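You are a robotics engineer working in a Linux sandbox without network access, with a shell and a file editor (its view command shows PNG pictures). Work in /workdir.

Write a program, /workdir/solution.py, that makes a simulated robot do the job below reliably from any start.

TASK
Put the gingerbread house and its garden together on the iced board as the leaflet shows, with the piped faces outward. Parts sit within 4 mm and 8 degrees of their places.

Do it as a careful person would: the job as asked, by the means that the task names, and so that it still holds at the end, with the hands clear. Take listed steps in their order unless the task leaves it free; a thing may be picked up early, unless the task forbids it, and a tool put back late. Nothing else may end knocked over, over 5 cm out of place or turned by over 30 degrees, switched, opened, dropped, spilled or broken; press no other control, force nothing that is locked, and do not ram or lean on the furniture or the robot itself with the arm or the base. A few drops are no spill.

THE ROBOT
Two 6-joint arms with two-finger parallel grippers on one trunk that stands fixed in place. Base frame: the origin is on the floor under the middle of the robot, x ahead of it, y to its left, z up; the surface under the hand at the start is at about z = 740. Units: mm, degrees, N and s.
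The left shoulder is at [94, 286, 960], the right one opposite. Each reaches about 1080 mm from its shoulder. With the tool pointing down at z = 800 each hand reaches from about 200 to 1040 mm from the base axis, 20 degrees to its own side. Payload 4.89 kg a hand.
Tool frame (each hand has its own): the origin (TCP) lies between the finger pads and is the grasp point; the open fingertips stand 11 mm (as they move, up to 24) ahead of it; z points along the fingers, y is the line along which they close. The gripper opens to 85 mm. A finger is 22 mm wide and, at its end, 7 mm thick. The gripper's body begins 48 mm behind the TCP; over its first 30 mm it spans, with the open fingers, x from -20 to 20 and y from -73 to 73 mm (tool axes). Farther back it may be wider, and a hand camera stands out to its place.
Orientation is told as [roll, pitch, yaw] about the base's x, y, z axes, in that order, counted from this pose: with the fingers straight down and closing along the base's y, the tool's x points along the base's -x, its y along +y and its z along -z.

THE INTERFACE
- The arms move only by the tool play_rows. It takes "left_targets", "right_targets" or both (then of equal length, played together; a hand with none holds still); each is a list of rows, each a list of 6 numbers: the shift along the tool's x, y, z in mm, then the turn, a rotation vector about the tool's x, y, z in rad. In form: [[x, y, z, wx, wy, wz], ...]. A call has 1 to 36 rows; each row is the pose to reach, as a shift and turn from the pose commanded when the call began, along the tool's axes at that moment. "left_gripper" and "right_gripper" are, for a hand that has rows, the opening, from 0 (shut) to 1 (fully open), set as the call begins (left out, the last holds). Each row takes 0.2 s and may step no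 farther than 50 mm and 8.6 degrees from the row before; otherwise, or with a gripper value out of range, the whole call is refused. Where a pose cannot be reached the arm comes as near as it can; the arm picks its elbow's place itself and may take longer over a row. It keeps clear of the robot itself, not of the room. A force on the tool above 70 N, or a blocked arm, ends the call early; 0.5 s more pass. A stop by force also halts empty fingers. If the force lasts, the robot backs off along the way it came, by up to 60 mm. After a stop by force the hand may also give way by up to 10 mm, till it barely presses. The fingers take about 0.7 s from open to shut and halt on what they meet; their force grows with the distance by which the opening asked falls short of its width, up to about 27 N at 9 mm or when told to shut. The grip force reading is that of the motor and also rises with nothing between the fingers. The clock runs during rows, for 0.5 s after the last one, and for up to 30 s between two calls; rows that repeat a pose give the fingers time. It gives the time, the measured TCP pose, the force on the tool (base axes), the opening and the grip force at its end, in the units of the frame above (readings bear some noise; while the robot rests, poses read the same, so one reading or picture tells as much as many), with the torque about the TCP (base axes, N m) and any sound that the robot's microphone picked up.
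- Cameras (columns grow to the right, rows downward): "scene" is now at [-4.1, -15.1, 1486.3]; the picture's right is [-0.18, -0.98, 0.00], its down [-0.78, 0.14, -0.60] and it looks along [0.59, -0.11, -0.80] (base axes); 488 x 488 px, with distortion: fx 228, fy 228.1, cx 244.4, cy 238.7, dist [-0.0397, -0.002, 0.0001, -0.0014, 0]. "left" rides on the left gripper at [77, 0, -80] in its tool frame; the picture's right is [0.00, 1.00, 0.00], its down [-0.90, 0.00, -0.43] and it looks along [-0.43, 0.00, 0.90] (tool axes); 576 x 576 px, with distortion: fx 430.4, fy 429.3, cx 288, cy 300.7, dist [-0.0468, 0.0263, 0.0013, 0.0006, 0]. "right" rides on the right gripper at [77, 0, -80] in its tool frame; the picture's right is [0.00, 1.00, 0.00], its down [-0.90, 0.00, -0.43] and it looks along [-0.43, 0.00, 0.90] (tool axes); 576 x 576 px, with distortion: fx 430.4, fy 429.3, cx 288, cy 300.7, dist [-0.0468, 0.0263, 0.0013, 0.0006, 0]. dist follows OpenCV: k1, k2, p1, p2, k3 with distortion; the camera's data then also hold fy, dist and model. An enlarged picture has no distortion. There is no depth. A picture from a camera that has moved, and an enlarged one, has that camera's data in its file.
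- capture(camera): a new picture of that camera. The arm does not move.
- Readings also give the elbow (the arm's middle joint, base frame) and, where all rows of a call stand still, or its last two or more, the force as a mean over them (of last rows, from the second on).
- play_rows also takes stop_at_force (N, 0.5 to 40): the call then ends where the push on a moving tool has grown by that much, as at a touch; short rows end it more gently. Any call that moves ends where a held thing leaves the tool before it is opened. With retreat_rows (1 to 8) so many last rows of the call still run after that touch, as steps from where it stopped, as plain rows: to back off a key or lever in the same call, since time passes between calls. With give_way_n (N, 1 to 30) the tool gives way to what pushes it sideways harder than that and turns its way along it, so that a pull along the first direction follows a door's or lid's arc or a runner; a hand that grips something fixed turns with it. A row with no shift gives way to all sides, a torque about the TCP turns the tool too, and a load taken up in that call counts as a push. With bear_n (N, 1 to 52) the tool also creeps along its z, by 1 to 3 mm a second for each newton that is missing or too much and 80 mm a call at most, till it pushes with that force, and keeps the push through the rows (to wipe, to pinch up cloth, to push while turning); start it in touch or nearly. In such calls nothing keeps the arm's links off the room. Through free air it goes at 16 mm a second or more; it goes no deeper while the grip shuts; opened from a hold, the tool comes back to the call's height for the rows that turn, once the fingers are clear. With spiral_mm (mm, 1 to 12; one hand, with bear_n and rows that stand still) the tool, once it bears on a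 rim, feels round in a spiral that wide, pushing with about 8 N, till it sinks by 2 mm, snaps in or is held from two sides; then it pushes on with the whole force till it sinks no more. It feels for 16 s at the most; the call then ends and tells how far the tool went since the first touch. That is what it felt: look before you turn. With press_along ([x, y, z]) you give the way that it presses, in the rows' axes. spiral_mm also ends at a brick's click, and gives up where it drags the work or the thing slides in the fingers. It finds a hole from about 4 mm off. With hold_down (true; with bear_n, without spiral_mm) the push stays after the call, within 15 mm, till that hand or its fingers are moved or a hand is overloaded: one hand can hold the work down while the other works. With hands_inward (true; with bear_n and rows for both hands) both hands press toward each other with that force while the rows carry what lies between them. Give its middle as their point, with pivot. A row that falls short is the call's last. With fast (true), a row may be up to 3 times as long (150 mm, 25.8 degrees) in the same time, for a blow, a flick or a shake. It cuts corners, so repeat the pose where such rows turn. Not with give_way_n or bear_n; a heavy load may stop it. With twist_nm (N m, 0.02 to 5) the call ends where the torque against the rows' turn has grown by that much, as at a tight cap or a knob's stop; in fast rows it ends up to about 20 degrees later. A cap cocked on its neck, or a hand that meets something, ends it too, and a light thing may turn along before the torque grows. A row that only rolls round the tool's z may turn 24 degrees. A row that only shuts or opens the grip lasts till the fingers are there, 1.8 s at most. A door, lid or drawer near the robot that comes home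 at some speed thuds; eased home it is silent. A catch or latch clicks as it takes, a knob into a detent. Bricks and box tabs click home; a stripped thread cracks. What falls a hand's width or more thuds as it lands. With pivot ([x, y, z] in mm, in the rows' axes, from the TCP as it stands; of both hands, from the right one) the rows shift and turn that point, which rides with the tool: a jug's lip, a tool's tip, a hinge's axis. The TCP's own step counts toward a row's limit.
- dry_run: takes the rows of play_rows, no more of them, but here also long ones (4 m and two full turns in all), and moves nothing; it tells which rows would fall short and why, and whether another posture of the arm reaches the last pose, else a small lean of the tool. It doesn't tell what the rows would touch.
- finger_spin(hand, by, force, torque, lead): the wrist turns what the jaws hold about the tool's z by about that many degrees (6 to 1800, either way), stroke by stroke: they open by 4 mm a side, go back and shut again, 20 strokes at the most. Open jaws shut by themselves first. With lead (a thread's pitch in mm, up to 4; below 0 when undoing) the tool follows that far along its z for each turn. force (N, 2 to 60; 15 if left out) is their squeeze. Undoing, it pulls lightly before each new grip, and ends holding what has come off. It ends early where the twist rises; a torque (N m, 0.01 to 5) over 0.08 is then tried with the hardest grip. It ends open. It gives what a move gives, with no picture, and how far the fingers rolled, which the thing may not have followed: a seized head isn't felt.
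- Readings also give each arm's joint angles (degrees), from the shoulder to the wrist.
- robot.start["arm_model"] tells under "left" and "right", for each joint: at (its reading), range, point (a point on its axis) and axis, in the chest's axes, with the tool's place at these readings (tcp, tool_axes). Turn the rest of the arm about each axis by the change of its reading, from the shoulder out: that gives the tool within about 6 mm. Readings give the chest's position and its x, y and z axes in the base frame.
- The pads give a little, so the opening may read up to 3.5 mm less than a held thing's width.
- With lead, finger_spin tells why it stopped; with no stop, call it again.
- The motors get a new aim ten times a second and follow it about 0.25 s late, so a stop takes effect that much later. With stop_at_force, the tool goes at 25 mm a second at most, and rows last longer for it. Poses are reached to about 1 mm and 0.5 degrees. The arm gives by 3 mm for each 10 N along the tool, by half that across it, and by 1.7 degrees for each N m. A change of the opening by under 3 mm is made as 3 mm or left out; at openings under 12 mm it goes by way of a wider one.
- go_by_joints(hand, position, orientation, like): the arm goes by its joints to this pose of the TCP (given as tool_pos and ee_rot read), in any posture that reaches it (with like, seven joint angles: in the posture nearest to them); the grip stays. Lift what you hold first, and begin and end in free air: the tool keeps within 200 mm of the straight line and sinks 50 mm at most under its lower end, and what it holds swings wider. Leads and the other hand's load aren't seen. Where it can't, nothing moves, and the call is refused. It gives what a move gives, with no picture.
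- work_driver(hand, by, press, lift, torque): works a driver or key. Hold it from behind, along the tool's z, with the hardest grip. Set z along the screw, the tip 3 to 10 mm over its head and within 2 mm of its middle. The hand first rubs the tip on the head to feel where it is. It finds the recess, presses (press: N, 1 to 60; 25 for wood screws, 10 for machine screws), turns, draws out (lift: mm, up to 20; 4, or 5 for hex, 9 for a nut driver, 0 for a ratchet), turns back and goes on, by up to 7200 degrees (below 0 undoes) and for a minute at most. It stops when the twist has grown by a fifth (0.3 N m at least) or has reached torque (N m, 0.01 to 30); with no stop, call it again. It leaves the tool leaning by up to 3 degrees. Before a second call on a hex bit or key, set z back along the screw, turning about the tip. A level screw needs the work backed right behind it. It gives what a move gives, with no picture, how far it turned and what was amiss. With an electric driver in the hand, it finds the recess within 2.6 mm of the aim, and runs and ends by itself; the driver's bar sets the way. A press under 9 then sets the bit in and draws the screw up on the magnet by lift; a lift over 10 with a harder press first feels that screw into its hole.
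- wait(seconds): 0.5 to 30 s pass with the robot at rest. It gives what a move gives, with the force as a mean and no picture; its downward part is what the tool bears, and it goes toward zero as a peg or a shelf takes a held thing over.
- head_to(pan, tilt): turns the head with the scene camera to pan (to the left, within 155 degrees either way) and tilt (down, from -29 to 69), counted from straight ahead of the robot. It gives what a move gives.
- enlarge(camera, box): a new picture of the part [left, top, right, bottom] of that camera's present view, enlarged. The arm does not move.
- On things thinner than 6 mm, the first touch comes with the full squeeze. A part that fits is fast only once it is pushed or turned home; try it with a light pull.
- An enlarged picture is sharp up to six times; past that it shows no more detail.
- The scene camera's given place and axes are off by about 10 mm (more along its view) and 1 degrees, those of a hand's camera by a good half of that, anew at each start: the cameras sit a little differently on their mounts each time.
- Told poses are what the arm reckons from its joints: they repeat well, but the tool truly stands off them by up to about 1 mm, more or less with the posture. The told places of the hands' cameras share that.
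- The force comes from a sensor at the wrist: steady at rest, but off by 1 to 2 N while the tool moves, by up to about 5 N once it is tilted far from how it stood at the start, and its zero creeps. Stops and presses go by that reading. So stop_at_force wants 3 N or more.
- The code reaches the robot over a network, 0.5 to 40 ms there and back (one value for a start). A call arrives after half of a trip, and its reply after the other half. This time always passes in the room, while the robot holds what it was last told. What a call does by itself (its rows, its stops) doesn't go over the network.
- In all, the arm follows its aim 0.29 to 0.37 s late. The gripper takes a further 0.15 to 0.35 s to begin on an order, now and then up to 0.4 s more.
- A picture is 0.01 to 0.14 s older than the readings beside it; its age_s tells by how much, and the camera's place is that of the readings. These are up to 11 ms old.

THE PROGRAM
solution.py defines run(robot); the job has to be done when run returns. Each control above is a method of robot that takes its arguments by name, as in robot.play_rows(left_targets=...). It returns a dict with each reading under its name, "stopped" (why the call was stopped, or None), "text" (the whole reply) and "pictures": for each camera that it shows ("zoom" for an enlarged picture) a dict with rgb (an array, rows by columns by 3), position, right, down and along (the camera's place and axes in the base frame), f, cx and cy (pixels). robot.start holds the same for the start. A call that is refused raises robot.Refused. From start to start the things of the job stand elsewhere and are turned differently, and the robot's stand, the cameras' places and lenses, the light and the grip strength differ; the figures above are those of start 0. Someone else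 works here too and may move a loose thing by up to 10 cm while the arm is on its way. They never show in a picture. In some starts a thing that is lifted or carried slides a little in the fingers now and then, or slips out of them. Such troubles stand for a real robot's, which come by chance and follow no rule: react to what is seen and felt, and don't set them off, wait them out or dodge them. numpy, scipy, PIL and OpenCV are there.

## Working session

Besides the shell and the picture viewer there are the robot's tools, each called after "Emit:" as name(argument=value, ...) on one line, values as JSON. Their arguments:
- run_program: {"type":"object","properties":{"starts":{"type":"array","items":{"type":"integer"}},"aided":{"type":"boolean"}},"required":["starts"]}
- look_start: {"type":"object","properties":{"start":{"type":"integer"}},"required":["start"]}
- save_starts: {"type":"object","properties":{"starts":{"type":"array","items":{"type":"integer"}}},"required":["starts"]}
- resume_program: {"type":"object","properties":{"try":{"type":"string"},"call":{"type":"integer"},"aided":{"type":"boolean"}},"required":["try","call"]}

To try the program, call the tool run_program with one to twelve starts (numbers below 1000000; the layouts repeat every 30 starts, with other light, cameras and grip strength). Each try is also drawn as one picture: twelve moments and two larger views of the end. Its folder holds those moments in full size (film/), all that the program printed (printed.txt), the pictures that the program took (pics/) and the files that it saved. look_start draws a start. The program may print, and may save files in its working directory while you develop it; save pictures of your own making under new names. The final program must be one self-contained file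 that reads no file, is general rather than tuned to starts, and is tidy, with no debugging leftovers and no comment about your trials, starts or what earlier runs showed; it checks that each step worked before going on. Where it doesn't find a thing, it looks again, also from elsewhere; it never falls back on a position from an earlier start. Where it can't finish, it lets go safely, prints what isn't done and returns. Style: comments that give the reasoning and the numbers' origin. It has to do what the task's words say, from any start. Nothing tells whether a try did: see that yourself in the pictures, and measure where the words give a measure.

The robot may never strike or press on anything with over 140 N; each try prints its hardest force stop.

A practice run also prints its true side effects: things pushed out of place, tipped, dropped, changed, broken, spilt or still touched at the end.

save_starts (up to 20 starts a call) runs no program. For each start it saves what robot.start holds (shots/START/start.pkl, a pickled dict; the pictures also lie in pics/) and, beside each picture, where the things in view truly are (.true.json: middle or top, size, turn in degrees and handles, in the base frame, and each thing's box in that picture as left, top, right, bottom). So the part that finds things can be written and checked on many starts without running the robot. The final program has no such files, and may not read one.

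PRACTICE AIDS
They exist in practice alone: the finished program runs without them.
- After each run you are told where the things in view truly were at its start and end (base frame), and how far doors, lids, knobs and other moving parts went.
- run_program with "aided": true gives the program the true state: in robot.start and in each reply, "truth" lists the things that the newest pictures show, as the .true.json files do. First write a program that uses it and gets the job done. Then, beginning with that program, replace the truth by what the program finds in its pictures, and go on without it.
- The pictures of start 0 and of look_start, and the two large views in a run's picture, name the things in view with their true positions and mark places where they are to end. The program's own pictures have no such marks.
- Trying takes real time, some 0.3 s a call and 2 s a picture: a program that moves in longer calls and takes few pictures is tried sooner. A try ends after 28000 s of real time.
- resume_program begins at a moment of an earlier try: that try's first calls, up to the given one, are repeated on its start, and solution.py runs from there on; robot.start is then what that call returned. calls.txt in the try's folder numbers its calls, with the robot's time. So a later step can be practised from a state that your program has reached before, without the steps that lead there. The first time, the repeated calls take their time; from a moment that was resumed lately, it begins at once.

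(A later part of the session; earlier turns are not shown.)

```bash
cd /workdir && cat src/a_geom.py src/b_model.py
```

```text
import collections
import functools
import heapq
import itertools

import cv2
import numpy as np
from scipy.spatial import ConvexHull
from scipy.spatial.transform import Rotation

# ------------------------------------------------------------------ geometry
# Lengths are in mm and angles in degrees. A pose is a 4 x 4 matrix.

X, Y, Z = np.eye(3)


def unit(v):
    v = np.asarray(v, float)
    return v / np.maximum(np.linalg.norm(v, axis=-1, keepdims=True), 1e-9)


def cross(a, b):
    """As numpy's, which is slow on small arrays."""
    return a[..., [1, 2, 0]] * b[..., [2, 0, 1]] - a[..., [2, 0, 1]] * b[..., [1, 2, 0]]


def frame(axes=np.eye(3), at=(0, 0, 0)):
    pose = np.eye(4)
    pose[:3, :3], pose[:3, 3] = axes, at
    return pose


def shift(*v):
    return frame(at=np.ravel(v))


def turn(axis, angle):
    return frame(Rotation.from_rotvec(np.radians(angle) * np.asarray(axis, float)).as_matrix())


def turn_between(a, b):
    """The least turn that takes one unit vector to another."""
    return turn(unit(np.cross(a, b)), np.degrees(np.arccos(np.clip(a @ b, -1, 1))))


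def inv(pose):
    return frame(pose[:3, :3].T, -pose[:3, :3].T @ pose[:3, 3])


def apply(pose, points):
    return np.asarray(points, float) @ pose[:3, :3].T + pose[:3, 3]


def from_step(v):
    """The pose of a shift (mm) and a rotation vector (rad)."""
    return frame(Rotation.from_rotvec(v[3:]).as_matrix(), v[:3])


def to_step(pose):
    return np.r_[pose[:3, 3], Rotation.from_matrix(pose[:3, :3]).as_rotvec()]


def gap(a, b):
    """Distance and angle between two poses."""
    step = to_step(inv(a) @ b)
    return np.linalg.norm(step[:3]), np.degrees(np.linalg.norm(step[3:]))


def heading(angle):
    return np.multiply.outer(np.cos(np.radians(angle)), X) + np.multiply.outer(np.sin(np.radians(angle)), Y)


def bearing(v):
    return np.degrees(np.arctan2(v[1], v[0]))


class Solid:
    """A convex piece of one material: its face planes, and samples along its edges."""

    def __init__(self, corners, material, spacing=4.0, fitted=True):
        self.corners, self.material = np.array(corners, float), material
        hull = ConvexHull(self.corners)
        self.planes = hull.equations[np.unique(hull.equations.round(5), axis=0, return_index=True)[1]]
        samples = []  # point, direction, and the normals of the two faces that meet there
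        for i, face in enumerate(hull.simplices):
            for k, j in enumerate(hull.neighbors[i]):
                first, second = hull.equations[[i, j], :3]
                if fitted and i < j and first @ second < 0.9999:
                    a, b = self.corners[np.delete(face, k)]
                    n = max(1, round(np.linalg.norm(b - a) / spacing))
                    samples += [[a + (b - a) * (m + 0.5) / n, unit(b - a), first, second] for m in range(n)]
        self.edges = np.array(samples).reshape(-1, 4, 3)


def block(xs, ys, zs, material, **options):
    return Solid(list(itertools.product(xs, ys, zs)), material, **options)


def slab(outline, material, **options):
    """A piece of a biscuit: a convex outline in x and z, 7 mm thick along y."""
    return Solid([(x, y, z) for x, z in outline for y in (-3.5, 3.5)], material, **options)


def rod(a, b, radius, material, sides=16, **options):
    a, b = np.array(a, float), np.array(b, float)
    u = unit(np.cross(b - a, [0.36, 0.48, 0.8]))
    v = unit(np.cross(b - a, u))
    angles = np.arange(sides) * 2 * np.pi / sides
    ring = radius * (np.outer(np.cos(angles), u) + np.outer(np.sin(angles), v))
    return Solid(np.r_[a + ring, b + ring], material, **options)


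class Body:
    """A rigid thing. It rides on its carrier, if it has one; in a hand, its pose is in that tool's frame.

    Marks are thin solids that only lend their outlines to the fit and hide nothing.
    """

    def __init__(self, name, solids, marks=(), pose=None, hand=None):
        self.name, self.solids, self.marks = name, solids, marks
        self.set(pose, hand=hand)
        most = max(len(s.planes) for s in solids)
        self.planes = np.array([np.resize(s.planes, (most, 4)) for s in solids], np.float32)
        self.materials = np.array([s.material for s in solids], "U8")
        drawn = [*solids, *marks]
        self.edges = np.concatenate([s.edges for s in drawn])
        self.edge_materials = np.repeat([s.material for s in drawn], [len(s.edges) for s in drawn])
        self.corners = np.concatenate([s.corners for s in solids])
        self.middle = (self.corners.min(0) + self.corners.max(0)) / 2
        self.half = self.corners.max(0) - self.middle
        self.radius = np.linalg.norm(self.corners - self.middle, axis=1).max()

    @property
    def pose(self):
        if self.carrier is None:
            return self.local
        return None if self.carrier.local is None else self.carrier.local @ self.local

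    def set(self, pose, carrier=None, hand=None, pivot=(0, 0, 0)):
        """`pivot` is the point of the body about which it may have turned."""
        self.pivot = shift(pivot)
        self.local, self.carrier, self.hand = inv(carrier.pose) @ pose if carrier else pose, carrier, hand

    def double(self, pose):
        """The same shape at another pose."""
        return Body(self.name, self.solids, pose=pose)

    def distance(self, points):
        """How far points in the body's frame lie outside it; somewhat too little beside a sharp edge."""
        least = np.full(len(points), np.inf)
        for solid in self.solids:
            least = np.minimum(least, (solid.planes[:, :3] @ points.T + solid.planes[:, 3:]).max(0))
        return least

    def cast(self, origin, rays):
        """For unit rays in the body's frame: the distance to the first solid hit, and its material."""
        distance, material = np.full(len(rays), np.inf), np.full(len(rays), "", "U8")
        near = np.linalg.norm(np.cross(self.middle - origin, rays), axis=1) < self.radius
        if near.any():
            normals = self.planes[..., :3]
            height = (normals @ origin + self.planes[..., 3]).astype(np.float32)
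            rate = np.tensordot(rays[near].astype(np.float32), normals, (1, 2))
            t = -height / np.where(np.abs(rate) < 1e-7, 1e-7, rate)
            enter = np.where(rate <= -1e-7, t, 0).max(2)
            leave = np.where(rate > -1e-7, t, np.inf).min(2)
            enter = np.where((0 < enter) & (enter < leave), enter, np.inf)
            distance[near], material[near] = enter.min(1), self.materials[enter.argmin(1)]
        return distance, material


# -------------------------------------------------------------------- models
# Sizes were measured on enlarged pictures of the kit. Every thing has z up and its front (the piped face,
# the garden, the leaflet's print) toward -y; the origin is in the middle of its underside.

TABLE = 740.0
FLOOR = 16.0          # the top of the icing sheet over the table
RACK_FLOOR = 10.0
HOUSE = 30.0          # y of the house's middle on the board
GABLE_SLOT = 40.0     # the walls' slots lie this far either side of their middle
APEX = 124.8          # the gables' height; they slope at 45 degrees down to their hooks
ROOF = 94.0           # a roof's length down the slope
HOOK = 95.3           # from a gable's apex down the slope to the hook that stops the roof
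BALL = 11.5           # a lollipop's radius
STICK = 48.5          # from the middle of the ball to the tip of the stick
LYING = turn(Y, -80)  # a lollipop that rests on its ball and its tip, with the stick along x


def mirrored(outline):
    return [outline, [(-x, z) for x, z in outline]]


def rectangle(left, right, bottom, top):
    return [(left, bottom), (right, bottom), (right, top), (left, top)]


def wall_solids():
    pieces = [rectangle(-60, 60, 0, 34.5), [(-35.7, 34.5), (35.7, 34.5), (35.7, 66), (33.4, 70), (-33.4, 70), (-35.7, 66)],
              *mirrored([(44.3, 34.5), (60, 34.5), (60, 70), (46.6, 70), (44.3, 66)])]
    return [slab(piece, "biscuit", spacing=2.5) for piece in pieces]


def gable_solids():
    pieces = [[(-33.4, 0), (33.4, 0), (35.7, 4), (35.7, 35.8), (-35.7, 35.8), (-35.7, 4)],
              *mirrored([(46.6, 0), (58, 0), (58, 35.8), (44.3, 35.8), (44.3, 4)]),
              [(-58, 35.8), (58, 35.8), (73.4, 51.4), (0, APEX), (-73.4, 51.4)],
              *mirrored([(67.4, 57.4), (73.4, 51.4), (79, 57.1), (73, 63.1)])]
    return [slab(piece, "biscuit", spacing=2.5) for piece in pieces]


def roof_solids():
    return [slab(rectangle(-65, 65, 0, ROOF), "biscuit", spacing=2.5)]


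def tree_solids(height):
    tier = (height - 14) / 3
    pieces = [rectangle(-9.8, 9.8, 0, 14)]
    for i, (lower, upper) in enumerate(((23, 10.4), (17.8, 6.7), (12.7, 0.05))):
        z = 14 + i * tier
        pieces.append([(-lower, z), (lower, z), (upper, z + tier), (-upper, z + tier)])
    return [slab(piece, "green", spacing=2) for piece in pieces]


def fence_solids():
    pickets = [[(x - 7, 0), (x + 7, 0), (x + 7, 30), (x, 36), (x - 7, 30)] for x in (-21, -7, 7, 21)]
    return [slab(picket, "biscuit", spacing=2) for picket in pickets]


def candy_solids():
    """The candy stick; its origin is in its middle."""
    return [rod((-60, 0, 0), (60, 0, 0), 5, "sugar", spacing=2)]


def lollipop_solids(colour):
    """A lollipop; its origin is in the middle of the ball, and the stick points along -z."""
    k = np.arange(150) + 0.5
    height, angle = 1 - 2 * k / len(k), k * np.pi * (3 - 5 ** 0.5)
    ball = np.c_[np.sqrt(1 - height ** 2) * np.cos(angle), np.sqrt(1 - height ** 2) * np.sin(angle), height]
    stick = np.r_[ring(0, 0, 1 - BALL, 3, 16), ring(0, 0, 1.3 - STICK, 3, 16), ring(0, 0, -STICK, 1.7, 16)]
    return [Solid(ball * (BALL + 0.1), colour), Solid(stick, "stick", spacing=1.5)]


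def piped(a, b, width):
    """A round-topped ridge of icing on the board. Shadows blur its foot and ends, so only its top is fitted."""
    a, b = np.array([*a, 0.0]), np.array([*b, 0.0])
    across, radius = np.cross(Z, unit(b - a)), width / 2
    profile = [(-radius, FLOOR), (radius, FLOOR)]
    profile += [(radius * np.cos(t), 26.1 - radius + radius * np.sin(t)) for t in np.linspace(0, np.pi, 9)]
    ridge = Solid([end + across * x + Z * z for end in (a, b) for x, z in profile], "icing", spacing=2.5)
    ridge.edges = ridge.edges[(np.abs(ridge.edges[:, 1] @ unit(b - a)) > 0.99) & (ridge.edges[:, 0, 2] > FLOOR + 1)]
    return ridge


def ring(x, y, z, radius, sides=24):
    return heading(np.arange(sides) * 360 / sides) * radius + (x, y, z)


def disc(x, y, z, radius, material):
    return Solid(np.r_[ring(x, y, z - 0.02, radius), ring(x, y, z, radius)], material)


def make_board():
    solids = [block((-130, 130), (-105, 105), (0, FLOOR), "silver", fitted=False)]
    marks = [block((-128.3, 128.3), (-103.3, 103.3), (FLOOR - 0.02, FLOOR), "sheet")]
    for x, y, half in ((-98, -50, 13.1), (98, -50, 13.1), (0, -82, 31.1)):  # sockets of the trees and the fence
        for side in (-1, 1):
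            solids.append(piped((x - half + 4, y + side * 6.65), (x + half - 4, y + side * 6.65), 5))
            solids.append(piped((x + side * half, y - 6.5), (x + side * half, y + 6.5), 5))
    for side, other in itertools.product((-1, 1), repeat=2):  # the walls' grooves, and the beads at their ends
        x, y = side * GABLE_SLOT, HOUSE + other * 65.2
        solids.append(piped((x + other * 7.15, HOUSE - 25), (x + other * 7.15, HOUSE + 25), 5.7))
        solids.append(Solid(np.r_[ring(x, y, FLOOR, 4, 12), ring(x, y, 21.5, 4, 12), ring(x, y, 24.1, 1.5, 12)],
                            "bead", fitted=False))
    for x in (-53, 53):  # the lollipops' sockets; a chamfer 1.8 mm wide leads into each hole
        solids.append(rod((x, -80, FLOOR), (x, -80, 28.2), 10, "socket", fitted=False))
        marks += [disc(x, -80, 30, 10, "rim"), disc(x, -80, 28.3, 3.4, "hole")]
    return Body("board", solids, marks)


class Rack(Body):
    """A wooden base with a pair of rails along x for each slot."""

    def __init__(self, name, half_x, half_y, half_rail, slots, solids=(), marks=()):
        rails = [block((-half_rail, half_rail), (y + side * 4.6, y + side * 10.6), (RACK_FLOOR, 22), "wood",
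                       fitted=False) for y in slots for side in (-1, 1)]
        super().__init__(name, [block((-half_x, half_x), (-half_y, half_y), (0, RACK_FLOOR), "wood"), *rails, *solids],
                         marks)
        self.slots = slots


def make_house_rack():
    return Rack("house rack", 75, 115, 65, (-90, -30, 30, 90))


def make_garden_rack():
    solids, marks = [], []
    for side in (-1, 1):  # two holders for lollipops, and the candy stick's cradle
        solids.append(rod((side * 40, -60, RACK_FLOOR), (side * 40, -60, 23), 9, "wood", fitted=False))
        marks += [disc(side * 40, -60, 24, 9, "rim"), disc(side * 40, -60, 23.2, 3.45, "hole")]
        solids.append(block((side * 31, side * 39), (-125, -105), (RACK_FLOOR, 25), "wood", fitted=False))
    return Rack("garden rack", 100, 140, 75, (0, 60, 120), solids, marks)


def make_leaflet():
    profile = [(-96, 0), (-93, 0), (54, 262), (55.5, 264.5), (57.5, 264.5), (58.5, 262)]
    panel = Solid([(x, y, z) for x in (-210, 210) for y, z in profile], "paper", 8)
    props = [Solid([(x + d, y, z) for d in (-1, 1) for y, z in ((-90, 2), (70, 2), (30, 212))], "paper", fitted=False)
             for x in (-126, 126)]
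    # Its larger pictures, by their places across and up the panel, are easier to see than its edges.
    pictures = [rectangle(56.5, 143.5, 7.5, 78.5), rectangle(32, 98, 127, 161),
                [(-88.5, 86.5), (-70.5, 62), (-77.5, 47.5), (-97.5, 31), (-121, 40), (-126, 55)]]
    pictures += [[(u - 19, v), (u + 3, v + 21), (u + 19, v), (u, v - 20)]
                 for u, v in ((-149, 131), (-45, 138), (158, 138), (54, 227), (157, 227))]
    marks = [Solid([(u, 0.497 * v - 96 - d, 0.868 * v) for u, v in picture for d in (0, 0.02)], "ink", 6)
             for picture in pictures]
    return Body("leaflet", [panel, block((-210, 210), (-96, 96), (0, 1.5), "paper", spacing=8), *props], marks)


class Part(Body):
    """A piece of the kit: where its rack holds it at first, and where the leaflet puts it on the board."""

    def __init__(self, name, kind, solids, rack=None, racked=None, place=None):
        super().__init__(name, solids, pose=racked)
        self.kind, self.carrier, self.place, self.grasp, self.fallen = kind, rack, place, None, False
        self.biscuit = kind not in ("candy", "lollipop")

    def hold(self):
        """The grasp in which the part now truly lies."""
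        return self.grasp._replace(tool=inv(self.pose))

    def upended(self, pose):
        return pose @ shift(self.middle) @ turn(Y, 180) @ shift(-self.middle)

    def thin(self, thickness):
        """A biscuit keeps the dent of a hard grip, and then shows thinner all over."""
        self.edges[:, 0, 1] = self.edges[:, 0, 1].clip(-thickness / 2, thickness / 2)
        self.planes[np.abs(self.planes[..., 1]) > 0.99, 3] = -self.edges[:, 0, 1].max()

    def astray(self, pose, place):
        """How far a pose is from a place, as a share of the 4 mm or 8 degrees that the task allows."""
        distance = np.linalg.norm(apply(pose, self.middle) - apply(place, self.middle))
        axis = {"candy": 0, "lollipop": 2}.get(self.kind)  # these are round about an axis
        angle = gap(pose, place)[1] if axis is None else np.degrees(np.arccos(min(abs(pose[:, axis] @ place[:, axis]), 1)))
        return max(distance / 4, angle / 8)


def make_parts(house_rack, garden_rack):
    """The parts in the order of the leaflet's steps 2 to 8. Left and right are as seen from the garden."""
    def slot(x, y):
        return shift(x, y, RACK_FLOOR)

    def stand(x, y, angle=0):
        return shift(x, y, FLOOR) @ turn(Z, angle)

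    def slope(side):
        return shift(0, HOUSE, FLOOR + APEX) @ turn(Z, 90 * side) @ turn(X, -45) @ shift(0, -3.5, -HOOK)

    ridge = shift(0, HOUSE, FLOOR + APEX + (5 + ROOF - HOOK) * 2 ** 0.5) @ turn(Z, 90)  # in the V between the roofs' edges
    return [
        Part("right wall", "wall", wall_solids(), house_rack, slot(0, -90), stand(40, HOUSE, 90)),
        Part("left wall", "wall", wall_solids(), house_rack, slot(0, -30), stand(-40, HOUSE, -90)),
        Part("door gable", "gable", gable_solids(), house_rack, slot(0, 30), stand(0, HOUSE - GABLE_SLOT)),
        Part("window gable", "gable", gable_solids(), house_rack, slot(0, 90), stand(0, HOUSE + GABLE_SLOT, 180)),
        Part("right roof", "roof", roof_solids(), garden_rack, slot(0, 60), slope(1)),
        Part("left roof", "roof", roof_solids(), garden_rack, slot(0, 120), slope(-1)),
        Part("candy stick", "candy", candy_solids(), garden_rack, shift(0, -115, 25), ridge),
        Part("tall tree", "tree", tree_solids(88), garden_rack, slot(-70, 0), stand(-98, -50)),
        Part("short tree", "tree", tree_solids(60), garden_rack, slot(70, 0), stand(98, -50)),
        Part("fence", "fence", fence_solids(), garden_rack, slot(0, 0), stand(0, -82)),
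        Part("red lollipop", "lollipop", lollipop_solids("red"), place=shift(-53, -80, FLOOR + STICK)),
        Part("yellow lollipop", "lollipop", lollipop_solids("yellow"), place=shift(53, -80, FLOOR + STICK)),
    ]
```

```bash
cd /workdir && cat src/c_vision.py src/d_arm.py
```

```text
# -------------------------------------------------------------------- vision
# Things are found by laying their models' outlines on the edges in the pictures.


def ratio(a, b):
    return (a - b) / (a + b + 12.0)  # the 12 keeps grain in dark places from counting as colour


# For each material: a picture feature that is higher on it than beside it, and the least step that counts.
# Hues are cut off at about that of white, or piping would pass for biscuit in front of something green.
CUES = {
    "biscuit": (lambda c: ratio(c[..., 0], c[..., 1]).clip(0.04), 0.07),
    "green": (lambda c: ratio(c[..., 1], c[..., 0]).clip(0), 0.07),
    "wood": (lambda c: ratio(c[..., 0], c[..., 2]), 0.08),
    "red": (lambda c: ratio(c[..., 0], c[..., 1]).clip(0.04), 0.12),
    "yellow": (lambda c: ratio(c[..., 1], c[..., 2]), 0.08),
    "sugar": (lambda c: np.log(c[..., 2] + 12), 0.08),
    "sheet": (lambda c: np.log(c.mean(-1) + 12), 0.04),
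    "icing": (lambda c: np.log(c.mean(-1) + 12), 0.04),
    "ink": (lambda c: -np.log(c[..., 2] + 12), 0.15),
    "hole": (lambda c: -np.log(c.mean(-1) + 12), 0.1),
}
# How far (mm) a material's edges may seem to lie from their places: the sheet's silver rim may show dark or bright.
ROUGHNESS = {"sheet": 4.0, "wood": 1.0, "icing": 0.7, "rim": 0.7}


class Shot:
    """One picture, freed of distortion, with the places of its camera and the tools, and the robot's own bodies."""

    def __init__(self, camera, picture):
        self.camera, self.tools, self.limbs = camera, {}, []
        axes = np.array([picture["right"], picture["down"], picture["along"]], float).T
        self.told = frame(Rotation.from_matrix(axes).as_matrix(), picture["position"])
        self.f, self.centre = picture["f"], np.array([picture["cx"], picture["cy"]], float)
        rgb = np.ascontiguousarray(picture["rgb"])
        if "dist" in picture:
            lens = np.array([[self.f, 0, picture["cx"]], [0, picture["fy"], picture["cy"]], [0, 0, 1]])
            pinhole = lens.copy()
            pinhole[1, 1] = self.f
            rgb = cv2.undistort(rgb, lens, np.asarray(picture["dist"], float), None, pinhole)
        self.rgb = cv2.GaussianBlur(rgb.astype(np.float32), (0, 0), 0.7)
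        self.size = np.array(rgb.shape[1::-1])

    def pixels(self, points):
        """Pixels of points given in the camera's frame."""
        return points[..., :2] / np.maximum(points[..., 2:], 1.0) * self.f + self.centre

    def rays(self, pixels):
        flat = (np.asarray(pixels, float) - self.centre) / self.f
        return unit(np.concatenate([flat, np.ones_like(flat[..., :1])], -1))

    def shows(self, pixels, margin=0):
        return np.all((pixels >= margin) & (pixels <= self.size - 1 - margin), -1)

    def colours(self, pixels):
        """Colours at an array (rows, columns, 2) of pixels."""
        at = pixels.astype(np.float32)
        return cv2.remap(self.rgb, at[..., 0], at[..., 1], cv2.INTER_CUBIC, borderMode=cv2.BORDER_REPLICATE).clip(0)


class Sight:
    """What the cameras can tell about the bodies, given each camera's error on its mount."""

    def __init__(self, bodies):
        self.mounts = {camera: np.eye(4) for camera in ("scene", "left", "right")}
        # How far the mounts may be off, as the robot's notes tell it, until they have been measured.
        self.doubts = {"left": (6, 6, 8, 0.6, 0.6, 0.6), "right": (6, 6, 8, 0.6, 0.6, 0.6), "scene": (9, 9, 12, 1, 1, 1)}
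        self.bodies = bodies

    def eye(self, shot):
        return shot.told @ self.mounts[shot.camera]

    def seen_from(self, shot, body):
        """The body's pose in the camera's frame."""
        return inv(self.eye(shot)) @ (shot.tools[body.hand] @ body.pose if body.hand else body.pose)

    def cast(self, shot, rays):
        distance, material = np.full(len(rays), np.inf), np.full(len(rays), "", "U8")
        for body in self.bodies + shot.limbs:
            if body.pose is not None:
                back = inv(self.seen_from(shot, body))
                d, m = body.cast(back[:3, 3], rays @ back[:3, :3].T)
                material, distance = np.where(d < distance, m, material), np.minimum(d, distance)
        return distance, material

    def outline(self, shot, body):
        """The visible samples of a body's outline: points on the body, outward picture normals, materials."""
        pose = self.seen_from(shot, body)
        points = apply(pose, body.edges[:, 0])
        along, first, second = np.moveaxis(body.edges[:, 1:] @ pose[:3, :3].T, 1, 0)
        sight = unit(points)
        keep = (np.sum(first * sight, 1) * np.sum(second * sight, 1) < 0) & (points[:, 2] > 20)
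        keep &= (np.abs(np.sum(along * sight, 1)) < 0.97) & shot.shows(shot.pixels(points), 6)
        points, along, sight, material = points[keep], along[keep], sight[keep], body.edge_materials[keep]
        across = np.cross(along, sight)
        across *= np.sign(np.sum(across * (first + second)[keep], 1))[:, None]
        normals, pixels = unit(across[:, :2]), shot.pixels(points)
        depth = np.linalg.norm(points, axis=1)
        probes = np.concatenate([pixels + normals * offset for offset in (-2, 0, 3)])
        distance, hit = (a.reshape(3, -1) for a in self.cast(shot, shot.rays(probes)))
        # The edge must not be hidden, nor lie against more of its own material (a joint between two pieces).
        clear = (distance[1] > depth - 1.5) & ((distance[0] > depth - 12) | (hit[0] == material))
        clear &= (distance[2] > depth - 6) & (hit[2] != material)
        return body.edges[keep, 0][clear], normals[clear], material[clear]

    def match(self, shot, body, outline, reach):
        """For an outline's samples: the pixel of the matching edge within `reach` pixels, and whether there is one."""
        points, normals, material = outline
        pixels = shot.pixels(apply(self.seen_from(shot, body), points))
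        if not len(points):
            return pixels, np.zeros(0, bool)
        offsets = np.arange(-reach - 3, reach + 3.1, 0.5)
        line = pixels[:, None] + normals[:, None] * offsets[:, None]
        beside = normals[:, None, ::-1] * (1, -1)
        profile = np.mean([shot.colours(line + beside * k) for k in (-1, 0, 1)], 0)
        slope = np.linalg.norm(profile[:, 7:-5] - profile[:, 5:-7], axis=2)
        score = np.where(slope > 4, slope, 0)
        for name, (feature, least) in CUES.items():
            rows = material == name
            if rows.any():
                value = feature(profile[rows])
                step = (value[:, :-12] + value[:, 2:-10] - value[:, 10:-2] - value[:, 12:]) / 2
                score[rows] = np.where(step > least, np.sqrt(score[rows]) * np.minimum(step, 4 * least), 0)
        offsets = offsets[6:-6]
        peak = np.zeros_like(score, bool)
        peak[:, 1:-1] = (slope[:, 1:-1] >= slope[:, :-2]) & (slope[:, 1:-1] > slope[:, 2:])
        score = score * peak * np.exp(-0.5 * (offsets / reach) ** 2) * shot.shows(line[:, 6:-6], 3)
        best = score.argmax(1).clip(1, len(offsets) - 2)
        before, top, after = (slope[np.arange(len(best)), best + k] for k in (-1, 0, 1))
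        fine = offsets[best] + 0.25 * (before - after) / np.minimum(before - 2 * top + after, -1e-6)
        found = score.max(1) > 0
        return pixels + normals * np.where(found, fine, 0)[:, None], found

    def fit(self, shots, bodies, free, reaches=(10, 6, 3, 2)):
        """Move bodies and camera mounts until the bodies' outlines lie on the edges in the shots.

        `free` maps a body or a camera's name to the spread expected along and about its own three axes (0 holds
        it). A body takes along what it carries. Returns, per body, the share of its outline that was matched.
        """
        pairs = list(itertools.product(shots, bodies))
        keys = list(free)
        spread = np.array([np.r_[free[k][:3], np.radians(free[k][3:])] for k in keys]).ravel()
        prior = [self.mounts[k] if isinstance(k, str) else k.local @ k.pivot for k in keys]
        state, outlines, hits = np.zeros(len(spread)), None, {}
        for reach in reaches:
            if outlines is None or reach > 2:
                outlines = [self.outline(shot, body) for shot, body in pairs]
            matches = [self.match(*pair, outline, reach) for pair, outline in zip(pairs, outlines)]
            for _ in range(4):
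                normal, pull = np.eye(len(state)), -state / np.maximum(spread, 1e-12)
                hits = {body: [] for body in bodies}
                for (shot, body), (points, normals, material), (targets, found) in zip(pairs, outlines, matches):
                    if not len(points):
                        continue
                    seen = apply(self.seen_from(shot, body), points)
                    miss = np.sum((targets - shot.pixels(seen)) * normals, 1)
                    scale = shot.f / seen[:, 2]  # pixels to the mm
                    rough = sum(mm * (material == name) for name, mm in ROUGHNESS.items()) * scale
                    hits[body] += list((found & (np.abs(miss) < np.maximum(1.5, 0.6 * scale)))[rough < 8])
                    slope = np.c_[normals, -np.sum(normals * seen[:, :2], 1) / seen[:, 2]] * scale[:, None]
                    rows = np.zeros((len(points), len(state)))
                    for key in {body, body.carrier, shot.camera} & set(keys):
                        back = np.eye(4) if key == shot.camera else inv(self.seen_from(shot, key) @ key.pivot)
                        own = slope @ back[:3, :3].T * (-1 if key == shot.camera else 1)
                        rows[:, 6 * keys.index(key):][:, :6] = np.c_[own, cross(apply(back, seen), own)]
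                    rows *= spread
                    # Neighbouring samples err alike, so each counts as if it were off by 2 pixels.
                    weight = found / (1 + (miss / max(0.7, reach / 4)) ** 2) / (2.0 ** 2 + rough ** 2)
                    normal += rows.T @ (rows * weight[:, None])
                    pull += rows.T @ (weight * miss)
                state += spread * np.linalg.solve(normal, pull)
                for i, key in enumerate(keys):
                    moved = prior[i] @ from_step(state[6 * i:6 * i + 6])
                    if isinstance(key, str):
                        self.mounts[key] = moved
                    else:
                        key.local = moved @ inv(key.pivot)
        return {body: np.sum(hit) / max(len(hit), 12) for body, hit in hits.items()}


# ---------------------------------------------------------- arms and grippers
# Link lengths are those of robot.start["arm_model"]; the joint that never moves is left out.

HANDS = ("left", "right")
OTHER = {"left": "right", "right": "left"}
UPPER_ARM, FOREARM, WRIST, HAND_LENGTH, OFFSET = 425.0, 392.0, 100.0, 242.0, 134.0
DOWN = np.diag([-1.0, 1.0, -1.0])  # the tool's axes at roll = pitch = yaw = 0
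# Inside the joints' ranges, and clear of the stretched elbow and the straight wrist, where the arm is hard to steer.
JOINT_LOW = np.array([-120, -60, 8, -55, 22, -173.5])
JOINT_HIGH = np.array([120, 105, 150, 200, 158, 173.5])
# The hand camera in the tool frame: the picture's right, down and view, and its place.
CAMERA = frame(np.array([[0, 1, 0], [-0.9018, 0, -0.4322], [-0.4322, 0, 0.9018]]).T, (76.9, 0, -79.1))


def shoulder_of(hand):
    return np.array([60.0, -420.0 if hand == "right" else 420.0, 960.0])


def dot(a, b):
    return np.einsum("...i,...i", a, b)


def joints_for(hand, tools):
    """Joint angles (..., 6) with the elbow up for tool poses (..., 4, 4); NaN where the arm is too short."""
    side = 1 if hand == "right" else -1
    x, z = tools[..., :3, 0], tools[..., :3, 2]
    wrist = tools[..., :3, 3] - HAND_LENGTH * z - shoulder_of(hand)
    with np.errstate(invalid="ignore"):
        swing = np.arctan2(wrist[..., 1], wrist[..., 0])
        swing = swing - np.arcsin(OFFSET * side / np.linalg.norm(wrist[..., :2], axis=-1))
        out = np.stack([np.cos(swing), np.sin(swing), 0 * swing], -1)
        across = cross(Z, out)
        link = unit(cross(z, across))
        forearm_end = wrist - WRIST * link
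        far, high = dot(forearm_end, out), forearm_end[..., 2]
        elbow = np.arccos((far ** 2 + high ** 2 - UPPER_ARM ** 2 - FOREARM ** 2) / (2 * UPPER_ARM * FOREARM))
    lift = np.arctan2(far, high) - np.arctan2(FOREARM * np.sin(elbow), UPPER_ARM + FOREARM * np.cos(elbow))
    nod = lift + elbow - np.arctan2(-link[..., 2], dot(link, out))
    lean = np.arccos(np.clip(side * dot(z, across), -1, 1))
    roll = side * np.arctan2(-dot(x, cross(z, link)), -dot(x, link))
    return np.degrees(np.stack([side * swing, lift, elbow, nod, lean, roll], -1))


def in_range(joints):
    return np.all((joints >= JOINT_LOW) & (joints <= JOINT_HIGH), -1)


def skeleton(hand, joints):
    """Tool poses, and the arm's links as (start, end, radius), for joint angles (..., 6)."""
    side = 1 if hand == "right" else -1
    swing, lift, elbow, nod, lean, roll = np.moveaxis(np.radians(joints)[..., None], -2, 0)
    out = np.cos(swing) * X + np.sin(side * swing) * Y
    across = side * cross(Z, out)
    pitch = lift + elbow - nod
    link = out * np.cos(pitch) - Z * np.sin(pitch)
    z = across * np.cos(lean) - (Z * np.cos(pitch) + out * np.sin(pitch)) * np.sin(lean)
    x = -link * np.cos(roll) - cross(z, link) * np.sin(side * roll)
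    root = shoulder_of(hand) + 0 * out
    bend = root + UPPER_ARM * (out * np.sin(lift) + Z * np.cos(lift))
    end = bend + FOREARM * (out * np.sin(lift + elbow) + Z * np.cos(lift + elbow))
    wrist = end + OFFSET * across + WRIST * link
    tools = np.tile(np.eye(4), (*x.shape[:-1], 1, 1))
    tools[..., :3, :] = np.stack([x, cross(z, x), z, wrist + HAND_LENGTH * z], -1)
    links = [(root + 138 * across, bend + 138 * across, 50), (bend + 147 * across, bend + 27 * across, 58),
             (bend + 7 * across, end + 7 * across, 39), (end - 13 * across, end + OFFSET * across, 41),
             (end + OFFSET * across - 20 * link, wrist, 41), (wrist - 20 * z, wrist + 105 * z, 41)]
    return tools, links


def tip_reach(opening):
    """How far the fingertips stand ahead of the TCP: they swing on 57.5 mm links, from 11 when open to 24."""
    return np.sqrt(57.5 ** 2 - (opening / 2 - 5.7) ** 2) - 33.1


def fingers(opening):
    """Both fingers with their links, as measured on pictures of one hand taken by the other."""
    def bar(a, b, half_width):
        return [(x, y + 6.5 * np.cos(t), z + 6.5 * np.sin(t))
                for x in (-half_width, half_width) for y, z in (a, b) for t in np.arange(8) * np.pi / 4]

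    face, tip, crank = opening / 2, tip_reach(opening), np.radians(39 - 45.8 * opening / 85)
    knuckle = (30.6 + 31.7 * np.cos(crank), -83.5 + 31.7 * np.sin(crank))
    bone = ((7.5, 7, 6), (7.5, 12.5, 8), (13.5, 31, 48), (13.5, 31, 56), (13.5, 2, 50))
    finger = [list(itertools.product((-11, 11), (face, face + 7), (tip - 37.5, tip))),
              [(side * x, face + y, tip - z) for x, y, z in bone for side in (-1, 1)],
              bar((face + 25.5, tip - 51), knuckle, 14), bar((13.2, -77.5), (face + 7.5, tip - 44.5), 19.5),
              bar((30.6, -83.5), knuckle, 6)]
    return [np.multiply(piece, (1, side, 1)) for piece in finger for side in (-1, 1)]


@functools.lru_cache(None)
def gripper(opening, hand=None):
    """The fingers with the palm, the plug on its one side, the camera on the other, and the wrist's flange."""
    pieces = [[(x, side * y, z) for x in (-16, 16) for side in (-1, 1) for y, z in ((14, -48), (43, -78), (38, -100))],
              list(itertools.product((-56, -30), (-17, 17), (-121, -83))),
              [(x, y, z) for y in (-14, 14) for x, z in ((86, -83), (62, -94), (37, -126), (73, -118), (98, -105))]]
    solids = [Solid(piece, "gripper", fitted=False) for piece in fingers(opening) + pieces]
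    solids.append(rod((0, 0, -100), (0, 0, -165), 39, "gripper", fitted=False))
    return Body("gripper", solids, pose=np.eye(4), hand=hand)


def arm_at(hand, tool):
    """The arm's links, for what they hide in a picture."""
    links = skeleton(hand, np.nan_to_num(joints_for(hand, tool)))[1]
    return Body("arm", [rod(a + unit(a - b) * r, b + unit(b - a) * r / 2, r, "arm", 8, fitted=False) for a, b, r in links],
                pose=np.eye(4))


@functools.lru_cache(None)
def skin(body):
    """Points about 6 mm apart on a body's surface, with all its corners."""
    points = [body.corners]
    for solid in body.solids:
        for a, b, c in solid.corners[ConvexHull(solid.corners).simplices]:
            u, v = np.meshgrid(*(np.linspace(0, 1, int(np.linalg.norm(p - a) / 3) + 2) for p in (b, c)))
            points.append((a + u[..., None] * (b - a) + v[..., None] * (c - a))[u + v <= 1.001])
    points = np.concatenate(points)
    kept = np.unique(np.round(points / 6), axis=0, return_index=True)[1]
    return points[np.union1d(kept, np.arange(len(body.corners)))]


def clearance(points, radius, bodies, far):
    """The least gap of balls of a radius (one, or one each) to the table and the bodies, up to `far`."""
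    radius = np.broadcast_to(radius, points.shape[:-1]).ravel()
    points = np.ascontiguousarray(points.reshape(-1, 3).T)  # numpy is much faster along rows
    least = min(far, np.min(points[2] - radius) - TABLE)
    if not bodies:
        return least
    poses = np.array([body.pose for body in bodies])
    middles = np.einsum("nij,nj->ni", poses[:, :3, :3], [body.middle for body in bodies]) + poses[:, :3, 3]
    spans = np.einsum("nij,nj->ni", np.abs(poses[:, :3, :3]), [body.half for body in bodies])
    apart = np.maximum(points.min(1) - middles - spans, middles - spans - points.max(1)).max(1) - radius.max()
    for i in np.argsort(apart):
        if apart[i] >= least or least < -3:
            break
        body, local = bodies[i], poses[i, :3, :3].T @ (points - poses[i, :3, 3:])
        near = (np.abs(local - body.middle[:, None]) - body.half[:, None]).max(0) - radius < least
        if near.any():
            least = min(least, np.min(body.distance(local[:, near].T) - radius[near]))
    return least


def arm_clearance(hand, joints, bodies, far):
    """The least gap of an arm's links, taken as strings of balls, for joint angles (n, 6)."""
    centres, radii = [], []
    for (start, end, radius), count in zip(skeleton(hand, joints)[1], (16, 6, 20, 8, 6, 6)):
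        centres.append(start[:, None] + (end - start)[:, None] * np.linspace(0, 1, count)[:, None])
        radii += [radius] * count
    return clearance(np.concatenate(centres, 1), np.array(radii), bodies, far)


def swept(points, poses):
    """Points (m, 3) as they stand at each of some poses (n, 4, 4)."""
    poses = np.asarray(poses)
    return points @ poses[:, :3, :3].transpose(0, 2, 1) + poses[:, None, :3, 3]
```

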